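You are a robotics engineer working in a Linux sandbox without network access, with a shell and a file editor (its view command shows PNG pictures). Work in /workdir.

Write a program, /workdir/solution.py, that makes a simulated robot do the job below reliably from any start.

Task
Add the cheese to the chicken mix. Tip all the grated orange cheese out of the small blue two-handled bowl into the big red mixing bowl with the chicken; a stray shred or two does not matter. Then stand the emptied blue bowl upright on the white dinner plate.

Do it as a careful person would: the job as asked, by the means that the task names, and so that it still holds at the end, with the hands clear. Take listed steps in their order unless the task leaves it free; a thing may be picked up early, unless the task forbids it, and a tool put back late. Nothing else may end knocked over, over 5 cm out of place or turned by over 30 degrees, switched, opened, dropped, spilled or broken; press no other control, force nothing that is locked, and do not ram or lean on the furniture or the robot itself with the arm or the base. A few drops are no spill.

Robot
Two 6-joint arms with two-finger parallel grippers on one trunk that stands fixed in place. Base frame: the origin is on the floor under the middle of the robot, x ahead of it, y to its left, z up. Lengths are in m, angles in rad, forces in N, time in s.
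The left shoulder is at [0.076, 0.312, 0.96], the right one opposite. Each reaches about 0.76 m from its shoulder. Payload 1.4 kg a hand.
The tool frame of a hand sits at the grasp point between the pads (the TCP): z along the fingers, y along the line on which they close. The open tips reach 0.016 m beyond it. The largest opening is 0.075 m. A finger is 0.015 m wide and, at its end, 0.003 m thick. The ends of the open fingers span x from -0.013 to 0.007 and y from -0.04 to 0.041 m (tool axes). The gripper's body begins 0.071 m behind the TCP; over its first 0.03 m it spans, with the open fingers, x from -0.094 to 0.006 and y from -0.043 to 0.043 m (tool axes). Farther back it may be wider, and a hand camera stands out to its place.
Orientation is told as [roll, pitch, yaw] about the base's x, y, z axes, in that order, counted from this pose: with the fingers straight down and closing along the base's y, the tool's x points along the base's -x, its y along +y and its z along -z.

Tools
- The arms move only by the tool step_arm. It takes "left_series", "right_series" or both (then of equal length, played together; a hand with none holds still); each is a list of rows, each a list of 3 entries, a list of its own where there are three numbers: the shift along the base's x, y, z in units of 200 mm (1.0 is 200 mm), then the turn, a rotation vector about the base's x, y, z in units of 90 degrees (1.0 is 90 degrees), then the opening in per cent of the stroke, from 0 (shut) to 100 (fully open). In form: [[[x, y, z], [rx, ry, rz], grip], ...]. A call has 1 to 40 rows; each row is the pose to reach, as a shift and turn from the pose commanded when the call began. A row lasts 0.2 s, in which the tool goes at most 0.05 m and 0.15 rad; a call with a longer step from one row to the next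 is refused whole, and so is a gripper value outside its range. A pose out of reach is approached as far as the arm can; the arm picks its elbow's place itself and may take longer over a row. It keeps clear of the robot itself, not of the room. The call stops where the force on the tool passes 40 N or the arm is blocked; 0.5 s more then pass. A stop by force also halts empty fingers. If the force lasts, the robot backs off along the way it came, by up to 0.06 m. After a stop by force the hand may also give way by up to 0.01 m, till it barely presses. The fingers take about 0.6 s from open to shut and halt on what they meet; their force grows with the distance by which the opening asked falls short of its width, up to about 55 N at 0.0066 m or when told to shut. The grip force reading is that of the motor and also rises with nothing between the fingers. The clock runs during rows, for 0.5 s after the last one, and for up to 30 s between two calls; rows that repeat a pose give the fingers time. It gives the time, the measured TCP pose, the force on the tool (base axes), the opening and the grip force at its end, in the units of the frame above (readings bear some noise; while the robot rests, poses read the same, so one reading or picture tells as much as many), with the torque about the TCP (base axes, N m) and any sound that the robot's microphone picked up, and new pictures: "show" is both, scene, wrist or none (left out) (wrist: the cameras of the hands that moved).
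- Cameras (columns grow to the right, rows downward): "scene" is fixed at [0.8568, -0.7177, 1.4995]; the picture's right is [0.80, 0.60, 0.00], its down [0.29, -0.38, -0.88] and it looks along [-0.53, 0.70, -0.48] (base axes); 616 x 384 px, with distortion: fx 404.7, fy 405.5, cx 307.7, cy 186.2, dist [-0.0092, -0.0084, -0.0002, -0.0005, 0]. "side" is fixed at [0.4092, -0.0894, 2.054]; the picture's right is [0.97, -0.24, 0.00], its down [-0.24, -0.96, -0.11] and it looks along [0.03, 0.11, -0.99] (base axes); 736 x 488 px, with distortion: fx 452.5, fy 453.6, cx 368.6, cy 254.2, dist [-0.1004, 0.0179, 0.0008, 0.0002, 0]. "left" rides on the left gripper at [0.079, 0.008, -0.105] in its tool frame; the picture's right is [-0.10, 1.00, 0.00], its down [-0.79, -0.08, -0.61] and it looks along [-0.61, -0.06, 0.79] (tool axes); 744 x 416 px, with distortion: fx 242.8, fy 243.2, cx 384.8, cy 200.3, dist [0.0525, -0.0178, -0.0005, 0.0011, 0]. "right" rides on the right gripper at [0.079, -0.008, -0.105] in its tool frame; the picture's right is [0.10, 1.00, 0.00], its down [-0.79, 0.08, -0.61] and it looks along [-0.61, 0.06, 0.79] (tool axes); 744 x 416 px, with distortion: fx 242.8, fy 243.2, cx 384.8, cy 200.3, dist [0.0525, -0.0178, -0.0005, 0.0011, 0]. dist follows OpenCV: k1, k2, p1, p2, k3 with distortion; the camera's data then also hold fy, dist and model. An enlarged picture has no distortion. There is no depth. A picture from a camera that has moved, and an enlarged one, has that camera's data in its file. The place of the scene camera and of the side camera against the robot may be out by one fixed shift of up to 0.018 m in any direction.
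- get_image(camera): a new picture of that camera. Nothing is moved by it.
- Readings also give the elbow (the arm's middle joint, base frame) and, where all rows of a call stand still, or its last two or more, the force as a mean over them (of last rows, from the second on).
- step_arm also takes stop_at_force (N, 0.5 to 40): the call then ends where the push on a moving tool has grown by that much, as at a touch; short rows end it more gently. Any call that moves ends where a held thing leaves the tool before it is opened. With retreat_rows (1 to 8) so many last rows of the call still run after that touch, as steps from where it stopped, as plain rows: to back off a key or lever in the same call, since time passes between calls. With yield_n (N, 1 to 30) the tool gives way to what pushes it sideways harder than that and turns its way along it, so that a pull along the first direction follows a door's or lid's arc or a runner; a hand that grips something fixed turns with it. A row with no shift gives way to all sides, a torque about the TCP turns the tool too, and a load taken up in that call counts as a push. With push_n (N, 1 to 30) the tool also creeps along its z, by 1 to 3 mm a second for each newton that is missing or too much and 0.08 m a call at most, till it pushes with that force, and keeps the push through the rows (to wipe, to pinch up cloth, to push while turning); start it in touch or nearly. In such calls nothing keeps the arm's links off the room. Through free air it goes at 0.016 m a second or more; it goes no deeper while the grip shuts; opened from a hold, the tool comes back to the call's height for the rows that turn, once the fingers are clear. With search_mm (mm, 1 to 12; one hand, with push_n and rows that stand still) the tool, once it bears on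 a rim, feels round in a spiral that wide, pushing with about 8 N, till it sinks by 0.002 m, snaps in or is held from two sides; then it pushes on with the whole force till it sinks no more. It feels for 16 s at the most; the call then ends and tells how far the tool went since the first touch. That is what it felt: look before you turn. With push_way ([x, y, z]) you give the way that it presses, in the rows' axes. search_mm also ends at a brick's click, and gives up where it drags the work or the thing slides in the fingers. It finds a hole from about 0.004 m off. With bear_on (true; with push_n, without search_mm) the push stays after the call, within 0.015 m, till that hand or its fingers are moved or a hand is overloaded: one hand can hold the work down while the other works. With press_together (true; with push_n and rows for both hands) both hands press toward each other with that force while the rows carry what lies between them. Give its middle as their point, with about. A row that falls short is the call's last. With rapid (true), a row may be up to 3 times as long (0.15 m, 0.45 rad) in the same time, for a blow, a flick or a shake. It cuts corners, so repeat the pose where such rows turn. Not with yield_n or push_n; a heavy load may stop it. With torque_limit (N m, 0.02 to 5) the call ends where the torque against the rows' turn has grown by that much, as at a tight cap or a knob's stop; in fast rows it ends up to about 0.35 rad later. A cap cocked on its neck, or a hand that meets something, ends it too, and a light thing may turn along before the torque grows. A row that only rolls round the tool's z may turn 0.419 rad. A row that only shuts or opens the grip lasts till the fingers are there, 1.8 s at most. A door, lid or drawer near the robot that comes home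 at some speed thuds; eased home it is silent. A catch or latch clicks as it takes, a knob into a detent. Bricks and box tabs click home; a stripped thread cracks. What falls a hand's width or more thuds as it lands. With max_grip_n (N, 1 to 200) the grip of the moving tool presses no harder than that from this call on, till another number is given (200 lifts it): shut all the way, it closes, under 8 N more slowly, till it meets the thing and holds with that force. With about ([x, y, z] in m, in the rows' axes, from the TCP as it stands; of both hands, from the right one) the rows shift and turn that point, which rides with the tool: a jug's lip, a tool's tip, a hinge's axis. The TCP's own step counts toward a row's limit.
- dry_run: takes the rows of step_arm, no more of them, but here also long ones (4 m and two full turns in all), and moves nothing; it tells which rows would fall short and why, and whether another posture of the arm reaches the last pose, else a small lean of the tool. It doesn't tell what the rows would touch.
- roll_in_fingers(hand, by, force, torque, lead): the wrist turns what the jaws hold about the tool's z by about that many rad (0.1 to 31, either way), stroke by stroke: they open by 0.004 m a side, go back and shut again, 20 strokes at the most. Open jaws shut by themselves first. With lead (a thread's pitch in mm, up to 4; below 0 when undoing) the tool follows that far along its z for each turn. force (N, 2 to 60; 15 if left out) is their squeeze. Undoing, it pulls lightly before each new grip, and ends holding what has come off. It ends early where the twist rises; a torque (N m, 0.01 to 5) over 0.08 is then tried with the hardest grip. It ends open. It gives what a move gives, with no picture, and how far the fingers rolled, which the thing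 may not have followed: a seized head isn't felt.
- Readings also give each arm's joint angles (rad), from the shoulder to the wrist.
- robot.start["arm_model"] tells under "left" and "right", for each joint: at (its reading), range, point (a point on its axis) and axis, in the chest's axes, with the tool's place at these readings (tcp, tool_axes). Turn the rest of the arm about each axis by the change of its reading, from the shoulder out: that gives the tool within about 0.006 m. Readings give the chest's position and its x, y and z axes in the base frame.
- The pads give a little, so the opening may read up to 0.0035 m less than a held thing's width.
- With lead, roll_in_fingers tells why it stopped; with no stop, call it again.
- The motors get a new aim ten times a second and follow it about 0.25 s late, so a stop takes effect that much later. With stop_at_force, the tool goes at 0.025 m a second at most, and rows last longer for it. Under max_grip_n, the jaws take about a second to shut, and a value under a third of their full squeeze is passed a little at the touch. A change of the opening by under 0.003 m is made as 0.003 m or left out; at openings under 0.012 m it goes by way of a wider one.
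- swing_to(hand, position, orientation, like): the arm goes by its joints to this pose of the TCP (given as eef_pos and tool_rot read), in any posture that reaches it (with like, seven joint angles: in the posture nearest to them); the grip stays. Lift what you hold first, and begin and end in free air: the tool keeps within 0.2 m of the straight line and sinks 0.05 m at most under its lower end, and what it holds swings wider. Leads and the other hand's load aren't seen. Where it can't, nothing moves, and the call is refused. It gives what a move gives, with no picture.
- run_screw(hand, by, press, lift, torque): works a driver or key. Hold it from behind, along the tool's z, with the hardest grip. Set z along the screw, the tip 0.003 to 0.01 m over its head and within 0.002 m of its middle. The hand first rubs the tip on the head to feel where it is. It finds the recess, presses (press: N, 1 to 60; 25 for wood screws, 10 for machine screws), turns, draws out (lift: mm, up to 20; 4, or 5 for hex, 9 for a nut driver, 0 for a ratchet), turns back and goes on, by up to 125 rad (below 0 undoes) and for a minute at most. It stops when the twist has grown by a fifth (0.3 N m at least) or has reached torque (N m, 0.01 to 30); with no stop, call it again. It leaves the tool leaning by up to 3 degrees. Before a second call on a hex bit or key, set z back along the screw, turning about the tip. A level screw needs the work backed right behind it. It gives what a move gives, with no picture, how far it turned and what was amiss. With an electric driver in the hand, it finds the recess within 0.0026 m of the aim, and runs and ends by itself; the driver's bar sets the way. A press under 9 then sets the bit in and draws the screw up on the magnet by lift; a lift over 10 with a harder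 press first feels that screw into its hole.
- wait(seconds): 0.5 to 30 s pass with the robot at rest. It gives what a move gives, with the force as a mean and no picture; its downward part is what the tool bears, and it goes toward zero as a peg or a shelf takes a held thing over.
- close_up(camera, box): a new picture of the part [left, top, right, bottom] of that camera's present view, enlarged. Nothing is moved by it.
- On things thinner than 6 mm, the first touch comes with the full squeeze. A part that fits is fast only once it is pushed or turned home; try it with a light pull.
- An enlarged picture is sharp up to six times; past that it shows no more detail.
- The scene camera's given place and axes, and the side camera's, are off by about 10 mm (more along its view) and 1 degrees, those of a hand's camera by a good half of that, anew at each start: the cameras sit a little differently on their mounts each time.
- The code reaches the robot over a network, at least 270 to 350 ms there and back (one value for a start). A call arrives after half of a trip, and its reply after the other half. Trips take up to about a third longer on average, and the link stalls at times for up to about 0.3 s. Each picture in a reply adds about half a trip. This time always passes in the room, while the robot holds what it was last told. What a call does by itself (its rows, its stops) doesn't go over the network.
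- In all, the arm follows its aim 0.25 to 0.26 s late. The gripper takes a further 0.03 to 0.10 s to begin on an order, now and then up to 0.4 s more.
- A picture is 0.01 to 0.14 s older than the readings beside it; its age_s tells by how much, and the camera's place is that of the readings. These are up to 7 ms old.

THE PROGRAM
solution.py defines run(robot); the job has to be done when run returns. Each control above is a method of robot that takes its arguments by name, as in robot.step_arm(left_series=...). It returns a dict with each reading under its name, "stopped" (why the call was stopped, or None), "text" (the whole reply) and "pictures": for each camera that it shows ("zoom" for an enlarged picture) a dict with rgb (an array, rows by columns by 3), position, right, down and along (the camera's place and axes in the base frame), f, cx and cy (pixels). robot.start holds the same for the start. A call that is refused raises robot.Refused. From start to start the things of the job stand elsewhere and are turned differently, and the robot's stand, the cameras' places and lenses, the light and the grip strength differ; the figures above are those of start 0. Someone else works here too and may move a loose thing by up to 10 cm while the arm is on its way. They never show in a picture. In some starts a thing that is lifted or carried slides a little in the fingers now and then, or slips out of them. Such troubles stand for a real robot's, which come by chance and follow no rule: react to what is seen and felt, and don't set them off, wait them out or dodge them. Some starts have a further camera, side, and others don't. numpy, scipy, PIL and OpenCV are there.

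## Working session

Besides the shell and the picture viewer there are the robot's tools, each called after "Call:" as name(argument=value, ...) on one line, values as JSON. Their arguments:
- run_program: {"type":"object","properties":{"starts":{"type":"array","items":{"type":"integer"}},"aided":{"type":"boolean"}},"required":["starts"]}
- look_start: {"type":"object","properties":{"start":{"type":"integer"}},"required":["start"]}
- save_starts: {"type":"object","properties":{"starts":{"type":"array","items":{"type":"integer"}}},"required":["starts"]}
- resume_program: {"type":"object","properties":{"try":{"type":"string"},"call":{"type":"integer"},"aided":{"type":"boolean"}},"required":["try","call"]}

Start 0 reads:
time_s: 0.0
left_eef_pos: [0.2368, 0.4626, 1.0345]
left_tool_rot: [0.007, 0.0, 0.005]
left_force: [-1.0, 0.4, 0.5]
left_torque: [0.01, 0.02, -0.02]
left_opening: 0.0752
left_gripper_force: 0.1
left_joint angles: [-0.632, 0.024, 0.0, 1.585, 1.529, 1.576, -0.627]
left_elbow: [0.081, 0.3161, 1.2239]
right_eef_pos: [0.3051, -0.3004, 0.8841]
right_tool_rot: [0.005, 0.0, 0.002]
right_force: [-0.6, 0.0, 0.7]
right_torque: [0.05, 0.01, -0.03]
right_opening: 0.0752
right_gripper_force: 0.0
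right_joint angles: [-0.003, 0.138, 0.0, 2.068, 0.935, 1.566, -0.005]
right_elbow: [0.1161, -0.3001, 1.221]
chest position: [-0.0, -0.0, 0.96]
chest axes: [[1.0, 0.0, 0.0], [0.0, 1.0, 0.0], [0.0, 0.0, 1.0]]
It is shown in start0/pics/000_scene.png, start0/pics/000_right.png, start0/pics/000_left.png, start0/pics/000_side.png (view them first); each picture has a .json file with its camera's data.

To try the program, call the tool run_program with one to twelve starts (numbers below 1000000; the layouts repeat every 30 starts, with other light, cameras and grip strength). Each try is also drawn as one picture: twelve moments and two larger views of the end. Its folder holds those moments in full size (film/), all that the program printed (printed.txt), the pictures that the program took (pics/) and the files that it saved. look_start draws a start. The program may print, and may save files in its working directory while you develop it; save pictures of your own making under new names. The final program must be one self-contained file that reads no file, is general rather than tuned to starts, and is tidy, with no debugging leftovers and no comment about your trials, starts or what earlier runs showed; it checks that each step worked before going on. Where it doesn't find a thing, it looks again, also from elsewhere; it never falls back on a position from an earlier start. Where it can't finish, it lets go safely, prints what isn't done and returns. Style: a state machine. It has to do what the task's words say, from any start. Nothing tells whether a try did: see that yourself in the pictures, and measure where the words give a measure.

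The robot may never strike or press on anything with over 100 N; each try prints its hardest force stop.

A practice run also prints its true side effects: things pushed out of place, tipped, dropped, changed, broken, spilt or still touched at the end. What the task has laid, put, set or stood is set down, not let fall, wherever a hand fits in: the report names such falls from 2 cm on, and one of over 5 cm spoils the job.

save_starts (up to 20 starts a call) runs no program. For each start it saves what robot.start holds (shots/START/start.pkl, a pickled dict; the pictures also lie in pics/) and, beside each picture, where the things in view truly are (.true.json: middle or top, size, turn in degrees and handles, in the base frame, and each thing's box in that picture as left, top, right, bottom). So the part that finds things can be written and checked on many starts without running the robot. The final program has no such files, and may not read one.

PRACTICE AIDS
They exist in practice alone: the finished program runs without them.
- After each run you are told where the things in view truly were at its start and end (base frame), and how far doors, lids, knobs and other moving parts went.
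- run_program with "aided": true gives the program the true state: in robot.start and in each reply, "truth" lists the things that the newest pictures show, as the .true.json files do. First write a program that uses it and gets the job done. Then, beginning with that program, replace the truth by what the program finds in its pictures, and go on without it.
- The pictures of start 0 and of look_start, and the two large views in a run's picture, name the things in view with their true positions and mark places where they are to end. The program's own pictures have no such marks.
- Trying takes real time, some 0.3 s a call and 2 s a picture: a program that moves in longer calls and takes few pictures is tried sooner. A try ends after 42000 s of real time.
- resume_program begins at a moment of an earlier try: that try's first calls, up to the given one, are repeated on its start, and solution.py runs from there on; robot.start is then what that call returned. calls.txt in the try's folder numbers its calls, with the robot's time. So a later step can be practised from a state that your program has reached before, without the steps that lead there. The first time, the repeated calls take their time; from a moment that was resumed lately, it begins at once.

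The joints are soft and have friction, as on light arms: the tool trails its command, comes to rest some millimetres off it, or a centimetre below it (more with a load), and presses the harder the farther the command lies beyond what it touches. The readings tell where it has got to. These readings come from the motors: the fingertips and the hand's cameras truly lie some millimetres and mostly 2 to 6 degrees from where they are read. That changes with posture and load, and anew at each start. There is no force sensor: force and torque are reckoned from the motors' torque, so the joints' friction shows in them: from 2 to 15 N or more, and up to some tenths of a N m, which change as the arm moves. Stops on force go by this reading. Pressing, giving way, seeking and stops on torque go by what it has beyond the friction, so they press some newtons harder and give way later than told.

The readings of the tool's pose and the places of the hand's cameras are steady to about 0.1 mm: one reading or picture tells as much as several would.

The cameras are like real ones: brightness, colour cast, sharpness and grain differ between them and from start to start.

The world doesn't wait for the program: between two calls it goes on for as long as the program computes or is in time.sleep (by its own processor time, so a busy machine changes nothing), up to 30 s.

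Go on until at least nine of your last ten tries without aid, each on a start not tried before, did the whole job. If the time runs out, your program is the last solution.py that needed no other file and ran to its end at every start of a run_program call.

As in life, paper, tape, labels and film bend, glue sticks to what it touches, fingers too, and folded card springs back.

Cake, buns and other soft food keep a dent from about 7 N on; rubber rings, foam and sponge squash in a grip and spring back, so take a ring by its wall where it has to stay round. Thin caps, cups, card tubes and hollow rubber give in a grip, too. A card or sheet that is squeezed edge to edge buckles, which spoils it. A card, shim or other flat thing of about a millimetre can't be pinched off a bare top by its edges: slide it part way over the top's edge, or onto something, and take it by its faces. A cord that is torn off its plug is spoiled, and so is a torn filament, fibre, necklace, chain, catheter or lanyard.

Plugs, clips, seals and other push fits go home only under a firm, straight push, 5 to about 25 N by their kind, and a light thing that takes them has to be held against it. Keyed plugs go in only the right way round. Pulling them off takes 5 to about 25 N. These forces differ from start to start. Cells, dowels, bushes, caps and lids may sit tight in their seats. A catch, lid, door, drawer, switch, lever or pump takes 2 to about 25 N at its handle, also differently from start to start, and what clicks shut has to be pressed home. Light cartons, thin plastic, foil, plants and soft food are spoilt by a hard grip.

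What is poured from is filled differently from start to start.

```bash
cd /workdir; ls -laR . | head -60; cat start0/pics/*.json; nproc; free -g; python3 -c "import cv2, scipy, numpy; print(cv2.__version__, scipy.__version__, numpy.__version__)"; pip list 2>/dev/null
```

```text
.:
total 16
drwxr-xr-x  4 agent agent 4096 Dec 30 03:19 .
drwxr-xr-x 22 root  root  4096 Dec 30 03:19 ..
drwxr-xr-x  2 agent agent 4096 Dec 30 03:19 pics
drwxr-xr-x  3 agent agent 4096 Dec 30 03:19 start0

./pics:
total 8
drwxr-xr-x 2 agent agent 4096 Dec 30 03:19 .
drwxr-xr-x 4 agent agent 4096 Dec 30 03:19 ..

./start0:
total 12
drwxr-xr-x 3 agent agent 4096 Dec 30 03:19 .
drwxr-xr-x 4 agent agent 4096 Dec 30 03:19 ..
drwxr-xr-x 2 agent agent 4096 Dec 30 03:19 pics

./start0/pics:
total 1580
drwxr-xr-x 2 agent agent   4096 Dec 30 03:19 .
drwxr-xr-x 3 agent agent   4096 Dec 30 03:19 ..
-rw-r--r-- 1 agent agent    278 Jan  1  1970 000_left.json
-rw-r--r-- 1 agent agent 342264 Jan  1  1970 000_left.png
-rw-r--r-- 1 agent agent    276 Jan  1  1970 000_right.json
-rw-r--r-- 1 agent agent 427087 Jan  1  1970 000_right.png
-rw-r--r-- 1 agent agent    277 Jan  1  1970 000_scene.json
-rw-r--r-- 1 agent agent 320895 Jan  1  1970 000_scene.png
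-rw-r--r-- 1 agent agent    276 Jan  1  1970 000_side.json
-rw-r--r-- 1 agent agent 493532 Jan  1  1970 000_side.png
{"position": [0.1582, 0.4686, 1.1394], "right": [0.0913, 0.9958, 0.0059], "down": [0.7876, -0.0758, 0.6114], "along": [0.6093, -0.0512, -0.7913], "f": 242.8, "cx": 384.8, "cy": 200.3, "fy": 243.2, "dist": [0.0525, -0.0178, -0.0005, 0.0011, 0], "model": "radial", "age_s": 0.087}{"position": [0.2262, -0.3089, 0.9888], "right": [-0.0998, 0.995, 0.0044], "down": [0.7876, 0.0764, 0.6115], "along": [0.608, 0.0645, -0.7913], "f": 242.8, "cx": 384.8, "cy": 200.3, "fy": 243.2, "dist": [0.0525, -0.0178, -0.0005, 0.0011, 0], "model": "radial", "age_s": 0.062}{"position": [0.8568, -0.7177, 1.4995], "right": [0.8006, 0.5992, 0.0], "down": [0.2852, -0.381, -0.8795], "along": [-0.527, 0.7041, -0.4759], "f": 404.7, "cx": 307.7, "cy": 186.2, "fy": 405.5, "dist": [-0.0092, -0.0084, -0.0002, -0.0005, 0], "model": "radial", "age_s": 0.094}{"position": [0.4092, -0.0894, 2.054], "right": [0.9711, -0.2388, 0.0], "down": [-0.2373, -0.9649, -0.1121], "along": [0.0268, 0.1089, -0.9937], "f": 452.5, "cx": 368.6, "cy": 254.2, "fy": 453.6, "dist": [-0.1004, 0.0179, 0.0008, 0.0002, 0], "model": "radial", "age_s": 0.092}2
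               total        used        free      shared  buff/cache   available
Mem:               3           0           3           0           0           3
Swap:              0           0           0
4.12.0 1.16.1 2.3.5
```

View /workdir/start0/pics/000_scene.png

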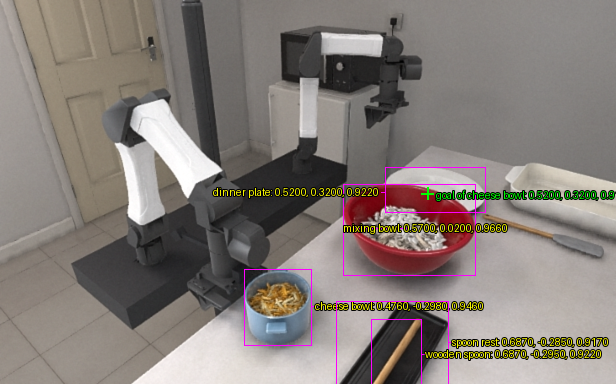

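View /workdir/start0/pics/000_side.png

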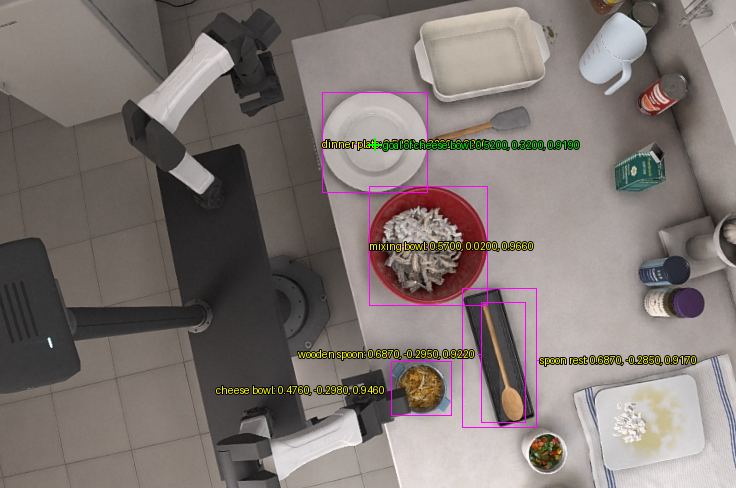

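View /workdir/start0/pics/000_right.png

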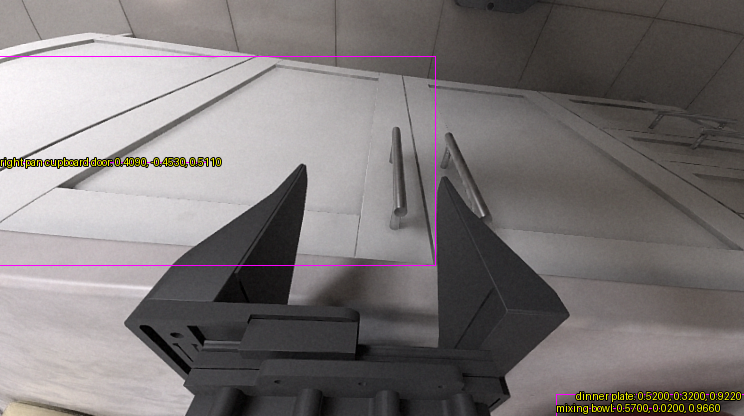

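View /workdir/start0/pics/000_left.png

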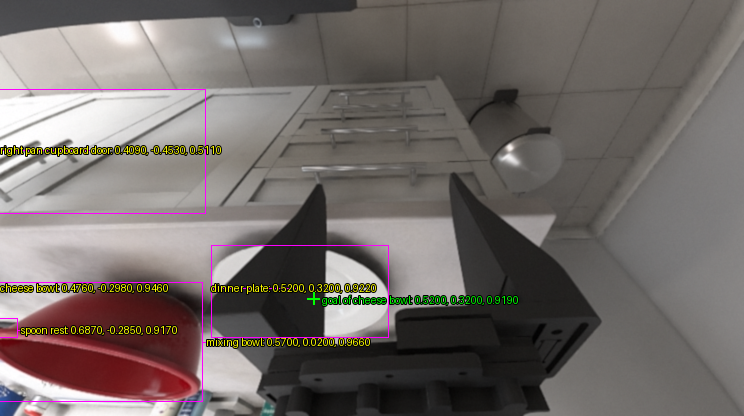

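Call:
save_starts(starts=[0,1,2,3,4,5,6,7,8,9,10,11,12,13,14,15,16,17,18,19])

```text
shots/0: start.pkl, pics/000_scene.true.json, pics/000_right.true.json, pics/000_left.true.json, pics/000_side.true.json
shots/1: start.pkl, pics/000_scene.true.json, pics/000_right.true.json, pics/000_left.true.json, pics/000_side.true.json
shots/2: start.pkl, pics/000_scene.true.json, pics/000_right.true.json, pics/000_left.true.json, pics/000_side.true.json
shots/3: start.pkl, pics/000_scene.true.json, pics/000_right.true.json, pics/000_left.true.json, pics/000_side.true.json
shots/4: start.pkl, pics/000_scene.true.json, pics/000_right.true.json, pics/000_left.true.json, pics/000_side.true.json
shots/5: start.pkl, pics/000_scene.true.json, pics/000_right.true.json, pics/000_left.true.json, pics/000_side.true.json
shots/6: start.pkl, pics/000_scene.true.json, pics/000_right.true.json, pics/000_left.true.json, pics/000_side.true.json
shots/7: start.pkl, pics/000_scene.true.json, pics/000_right.true.json, pics/000_left.true.json, pics/000_side.true.json
shots/8: start.pkl, pics/000_scene.true.json, pics/000_right.true.json, pics/000_left.true.json, pics/000_side.true.json
shots/9: start.pkl, pics/000_scene.true.json, pics/000_right.true.json, pics/000_left.true.json, pics/000_side.true.json
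shots/10: start.pkl, pics/000_scene.true.json, pics/000_right.true.json, pics/000_left.true.json, pics/000_side.true.json
shots/11: start.pkl, pics/000_scene.true.json, pics/000_right.true.json, pics/000_left.true.json, pics/000_side.true.json
shots/12: start.pkl, pics/000_scene.true.json, pics/000_right.true.json, pics/000_left.true.json, pics/000_side.true.json
shots/13: start.pkl, pics/000_scene.true.json, pics/000_right.true.json, pics/000_left.true.json, pics/000_side.true.json
shots/14: start.pkl, pics/000_scene.true.json, pics/000_right.true.json, pics/000_left.true.json, pics/000_side.true.json
shots/15: start.pkl, pics/000_scene.true.json, pics/000_right.true.json, pics/000_left.true.json, pics/000_side.true.json
shots/16: start.pkl, pics/000_scene.true.json, pics/000_right.true.json, pics/000_left.true.json, pics/000_side.true.json
shots/17: start.pkl, pics/000_scene.true.json, pics/000_right.true.json, pics/000_left.true.json, pics/000_side.true.json
shots/18: start.pkl, pics/000_scene.true.json, pics/000_right.true.json, pics/000_left.true.json, pics/000_side.true.json
shots/19: start.pkl, pics/000_scene.true.json, pics/000_right.true.json, pics/000_left.true.json, pics/000_side.true.json
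```

Call:
look_start(start=1)

```text
time_s: 0.0
left_eef_pos: [0.3066, 0.3019, 0.8844]
left_tool_rot: [0.009, -0.004, -0.004]
left_force: [0.8, -0.1, 0.6]
left_torque: [0.02, 0.01, -0.04]
left_opening: 0.075
left_gripper_force: 0.1
left_joint angles: [-0.002, 0.14, 0.0, 2.065, 0.934, 1.58, -0.005]
left_elbow: [0.117, 0.2999, 1.2211]
right_eef_pos: [0.3099, -0.5522, 0.8848]
right_tool_rot: [-0.004, -0.007, -0.003]
right_force: [-0.1, -0.3, 0.5]
right_torque: [-0.02, 0.01, -0.01]
right_opening: 0.075
right_gripper_force: 0.1
right_joint angles: [-0.71, 0.483, 0.0, 1.6, 1.051, 1.569, -0.707]
right_elbow: [0.1679, -0.3931, 1.1941]
chest position: [0.0, -0.0002, 0.9602]
chest axes: [[1.0, 0.0, 0.0], [0.0, 1.0, 0.0], [0.0, 0.0, 1.0]]
pictures: runs/002_start1/pics/000_scene.png, runs/002_start1/pics/000_right.png, runs/002_start1/pics/000_left.png, runs/002_start1/pics/000_side.png
```

Call:
save_starts(starts=[20,21,22,23,24,25,26,27,28,29,30,31,32,33,34,35,36,37,38,39])

```text
shots/20: start.pkl, pics/000_scene.true.json, pics/000_right.true.json, pics/000_left.true.json, pics/000_side.true.json
shots/21: start.pkl, pics/000_scene.true.json, pics/000_right.true.json, pics/000_left.true.json, pics/000_side.true.json
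shots/22: start.pkl, pics/000_scene.true.json, pics/000_right.true.json, pics/000_left.true.json, pics/000_side.true.json
shots/23: start.pkl, pics/000_scene.true.json, pics/000_right.true.json, pics/000_left.true.json, pics/000_side.true.json
shots/24: start.pkl, pics/000_scene.true.json, pics/000_right.true.json, pics/000_left.true.json, pics/000_side.true.json
shots/25: start.pkl, pics/000_scene.true.json, pics/000_right.true.json, pics/000_left.true.json, pics/000_side.true.json
shots/26: start.pkl, pics/000_scene.true.json, pics/000_right.true.json, pics/000_left.true.json, pics/000_side.true.json
shots/27: start.pkl, pics/000_scene.true.json, pics/000_right.true.json, pics/000_left.true.json, pics/000_side.true.json
shots/28: start.pkl, pics/000_scene.true.json, pics/000_right.true.json, pics/000_left.true.json, pics/000_side.true.json
shots/29: start.pkl, pics/000_scene.true.json, pics/000_right.true.json, pics/000_left.true.json, pics/000_side.true.json
shots/30: start.pkl, pics/000_scene.true.json, pics/000_right.true.json, pics/000_left.true.json, pics/000_side.true.json
shots/31: start.pkl, pics/000_scene.true.json, pics/000_right.true.json, pics/000_left.true.json, pics/000_side.true.json
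shots/32: start.pkl, pics/000_scene.true.json, pics/000_right.true.json, pics/000_left.true.json, pics/000_side.true.json
shots/33: start.pkl, pics/000_scene.true.json, pics/000_right.true.json, pics/000_left.true.json, pics/000_side.true.json
shots/34: start.pkl, pics/000_scene.true.json, pics/000_right.true.json, pics/000_left.true.json, pics/000_side.true.json
shots/35: start.pkl, pics/000_scene.true.json, pics/000_right.true.json, pics/000_left.true.json, pics/000_side.true.json
shots/36: start.pkl, pics/000_scene.true.json, pics/000_right.true.json, pics/000_left.true.json, pics/000_side.true.json
shots/37: start.pkl, pics/000_scene.true.json, pics/000_right.true.json, pics/000_left.true.json, pics/000_side.true.json
shots/38: start.pkl, pics/000_scene.true.json, pics/000_right.true.json, pics/000_left.true.json, pics/000_side.true.json
shots/39: start.pkl, pics/000_scene.true.json, pics/000_right.true.json, pics/000_left.true.json, pics/000_side.true.json
```

```bash
cd /workdir; cat shots/0/pics/000_scene.true.json; echo; cat shots/0/pics/000_side.true.json; echo; python3 -c "
import pickle
s=pickle.load(open('shots/0/start.pkl','rb'))
for k,v in s.items():
    if k=='pictures':
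        for c,p in v.items(): print(c,{a:(b if a!='rgb' else b.shape) for a,b in p.items()})
    else: print(k,repr(v))
"
```

```text
{"time_s": 0.0, "things": [{"name": "cheese bowl", "centre": [0.476, -0.298, 0.946], "size": [0.118, 0.154, 0.072], "yaw": -141.0, "tilt": 0, "foot_top_z": [0.91, 0.982], "box": [244, 269, 311, 345]}, {"name": "mixing bowl", "centre": [0.57, 0.02, 0.966], "size": [0.275, 0.275, 0.112], "yaw": -90.0, "tilt": 0, "foot_top_z": [0.91, 1.022], "box": [343, 184, 475, 275]}, {"name": "dinner plate", "centre": [0.52, 0.32, 0.922], "size": [0.27, 0.266, 0.025], "yaw": -90.0, "tilt": 0, "foot_top_z": [0.91, 0.935], "box": [385, 167, 485, 212]}, {"name": "spoon rest", "centre": [0.687, -0.285, 0.917], "size": [0.33, 0.095, 0.014], "yaw": -89.0, "tilt": 0, "foot_top_z": [0.91, 0.924], "box": [336, 301, 448, 389]}, {"name": "wooden spoon", "centre": [0.687, -0.295, 0.922], "size": [0.299, 0.048, 0.016], "yaw": -89.0, "tilt": 0, "foot_top_z": [0.914, 0.93], "handles": [[0.686, -0.236, 0.92]], "box": [371, 319, 421, 389]}, {"name": "right pan cupboard door", "centre": [0.409, -0.453, 0.511], "handles": [[0.362, -0.276, 0.747]], "moves": "turns", "axis": [0.0, 0.0, 1.0], "pivot": [0.4, -0.666, 0.509], "now": 0.0, "shut_open": [0.0, 108.0]}]}
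{"time_s": 0.0, "things": [{"name": "cheese bowl", "centre": [0.476, -0.298, 0.946], "size": [0.118, 0.154, 0.072], "yaw": -141.0, "tilt": 0, "foot_top_z": [0.91, 0.982], "box": [391, 361, 451, 415]}, {"name": "mixing bowl", "centre": [0.57, 0.02, 0.966], "size": [0.275, 0.275, 0.112], "yaw": -90.0, "tilt": 0, "foot_top_z": [0.91, 1.022], "box": [369, 186, 487, 305]}, {"name": "dinner plate", "centre": [0.52, 0.32, 0.922], "size": [0.27, 0.266, 0.025], "yaw": -90.0, "tilt": 0, "foot_top_z": [0.91, 0.935], "box": [322, 92, 427, 192]}, {"name": "spoon rest", "centre": [0.687, -0.285, 0.917], "size": [0.33, 0.095, 0.014], "yaw": -89.0, "tilt": 0, "foot_top_z": [0.91, 0.924], "box": [462, 288, 536, 427]}, {"name": "wooden spoon", "centre": [0.687, -0.295, 0.922], "size": [0.299, 0.048, 0.016], "yaw": -89.0, "tilt": 0, "foot_top_z": [0.914, 0.93], "handles": [[0.686, -0.236, 0.92]], "box": [481, 302, 525, 422]}, {"name": "right pan cupboard door", "centre": [0.409, -0.453, 0.511], "handles": [[0.362, -0.276, 0.747]], "moves": "turns", "axis": [0.0, 0.0, 1.0], "pivot": [0.4, -0.666, 0.509], "now": 0.0, "shut_open": [0.0, 108.0]}]}
stopped None
text 'time_s: 0.0\nleft_eef_pos: [0.2368, 0.4626, 1.0345]\nleft_tool_rot: [0.007, 0.0, 0.005]\nleft_force: [-1.0, 0.4, 0.5]\nleft_torque: [0.01, 0.02, -0.02]\nleft_opening: 0.0752\nleft_gripper_force: 0.1\nleft_joint angles: [-0.632, 0.024, 0.0, 1.585, 1.529, 1.576, -0.627]\nleft_elbow: [0.081, 0.3161, 1.2239]\nright_eef_pos: [0.3051, -0.3004, 0.8841]\nright_tool_rot: [0.005, 0.0, 0.002]\nright_force: [-0.6, 0.0, 0.7]\nright_torque: [0.05, 0.01, -0.03]\nright_opening: 0.0752\nright_gripper_force: 0.0\nright_joint angles: [-0.003, 0.138, 0.0, 2.068, 0.935, 1.566, -0.005]\nright_elbow: [0.1161, -0.3001, 1.221]\nchest position: [-0.0, -0.0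, 0.96]\nchest axes: [[1.0, 0.0, 0.0], [0.0, 1.0, 0.0], [0.0, 0.0, 1.0]]'
time_s 0.0
left_eef_pos [0.2368, 0.4626, 1.0345]
left_tool_rot [0.007, 0.0, 0.005]
left_force [-1.0, 0.4, 0.5]
left_torque [0.01, 0.02, -0.02]
left_opening 0.0752
left_gripper_force 0.1
left_joint angles [-0.632, 0.024, 0.0, 1.585, 1.529, 1.576, -0.627]
left_elbow [0.081, 0.3161, 1.2239]
right_eef_pos [0.3051, -0.3004, 0.8841]
right_tool_rot [0.005, 0.0, 0.002]
right_force [-0.6, 0.0, 0.7]
right_torque [0.05, 0.01, -0.03]
right_opening 0.0752
right_gripper_force 0.0
right_joint angles [-0.003, 0.138, 0.0, 2.068, 0.935, 1.566, -0.005]
right_elbow [0.1161, -0.3001, 1.221]
chest position [-0.0, -0.0, 0.96]
chest axes [[1.0, 0.0, 0.0], [0.0, 1.0, 0.0], [0.0, 0.0, 1.0]]
scene {'position': array([ 0.8568, -0.7177,  1.4995]), 'right': array([0.8006, 0.5992, 0.    ]), 'down': array([ 0.2852, -0.381 , -0.8795]), 'along': array([-0.527 ,  0.7041, -0.4759]), 'f': 404.7, 'cx': 307.7, 'cy': 186.2, 'fy': 405.5, 'dist': array([-0.0092, -0.0084, -0.0002, -0.0005,  0.    ]), 'model': 'radial', 'age_s': 0.094, 'rgb': (384, 616, 3)}
right {'position': array([ 0.2262, -0.3089,  0.9888]), 'right': array([-0.0998,  0.995 ,  0.0044]), 'down': array([0.7876, 0.0764, 0.6115]), 'along': array([ 0.608 ,  0.0645, -0.7913]), 'f': 242.8, 'cx': 384.8, 'cy': 200.3, 'fy': 243.2, 'dist': array([ 0.0525, -0.0178, -0.0005,  0.0011,  0.    ]), 'model': 'radial', 'age_s': 0.062, 'rgb': (416, 744, 3)}
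left {'position': array([0.1582, 0.4686, 1.1394]), 'right': array([0.0913, 0.9958, 0.0059]), 'down': array([ 0.7876, -0.0758,  0.6114]), 'along': array([ 0.6093, -0.0512, -0.7913]), 'f': 242.8, 'cx': 384.8, 'cy': 200.3, 'fy': 243.2, 'dist': array([ 0.0525, -0.0178, -0.0005,  0.0011,  0.    ]), 'model': 'radial', 'age_s': 0.087, 'rgb': (416, 744, 3)}
side {'position': array([ 0.4092, -0.0894,  2.054 ]), 'right': array([ 0.9711, -0.2388,  0.    ]), 'down': array([-0.2373, -0.9649, -0.1121]), 'along': array([ 0.0268,  0.1089, -0.9937]), 'f': 452.5, 'cx': 368.6, 'cy': 254.2, 'fy': 453.6, 'dist': array([-0.1004,  0.0179,  0.0008,  0.0002,  0.    ]), 'model': 'radial', 'age_s': 0.092, 'rgb': (488, 736, 3)}
arm_model {'left': {'at': [-0.63198, 0.02409, 0.0, 1.58406, 1.52908, 1.57533, -0.62727], 'range': [[-2.58309, 3.01942], [-1.53589, 2.05949], [0.0, 0.0], [0.03491, 3.05433], [-1.53589, 1.53589], [0.03491, 3.10669], [-2.05949, 2.05949]], 'point': [[0.06, 0.3, -0.0409], [0.0762, 0.3118, 0.0], [0.0762, 0.3118, 0.0], [0.0813, 0.3156, 0.2639], [0.2807, 0.4615, 0.3147], [0.3128, 0.4851, 0.2409], [0.2809, 0.462, 0.2054]], 'axis': [[0.0, 0.0, -1.0], [-0.5908, 0.8068, 0.0], [0.0, 0.0, 0.0], [-0.5908, 0.8068, 0.0], [-0.5908, 0.8068, 0.0], [0.8068, 0.5908, 0.0042], [-0.0007, -0.0062, 1.0]], 'slides': [False, False, False, False, False, False, False], 'tcp': [0.237, 0.4626, 0.0744], 'tool_axes': [[-1.0, -0.0048, -0.0007], [-0.0048, 1.0, 0.0062], [0.0007, 0.0062, -1.0]]}, 'right': {'at': [-0.00436, 0.1384, 0.0, 2.06734, 0.93637, 1.56643, -0.00541], 'range': [[-2.58309, 3.01942], [-1.53589, 2.05949], [0.0, 0.0], [0.03491, 3.05433], [-1.53589, 1.53589], [0.03491, 3.10669], [-2.05949, 2.05949]], 'point': [[0.06, -0.3, -0.0409], [0.08, -0.3001, 0.0], [0.08, -0.3001, 0.0], [0.1164, -0.3002, 0.2615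], [0.3493, -0.3012, 0.1644], [0.3887, -0.3014, 0.0904], [0.3492, -0.3011, 0.0551]], 'axis': [[0.0, 0.0, 1.0], [0.0043, 1.0, 0.0], [0.0, 0.0, 0.0], [0.0043, 1.0, 0.0], [0.0043, 1.0, 0.0], [-1.0, 0.0043, 0.0006], [-0.0006, 0.0044, -1.0]], 'slides': [False, False, False, False, False, False, False], 'tcp': [0.3051, -0.3006, -0.0758], 'tool_axes': [[-1.0, -0.0011, 0.0006], [-0.0011, 1.0, 0.0044], [-0.0006, 0.0044, -1.0]]}}
```

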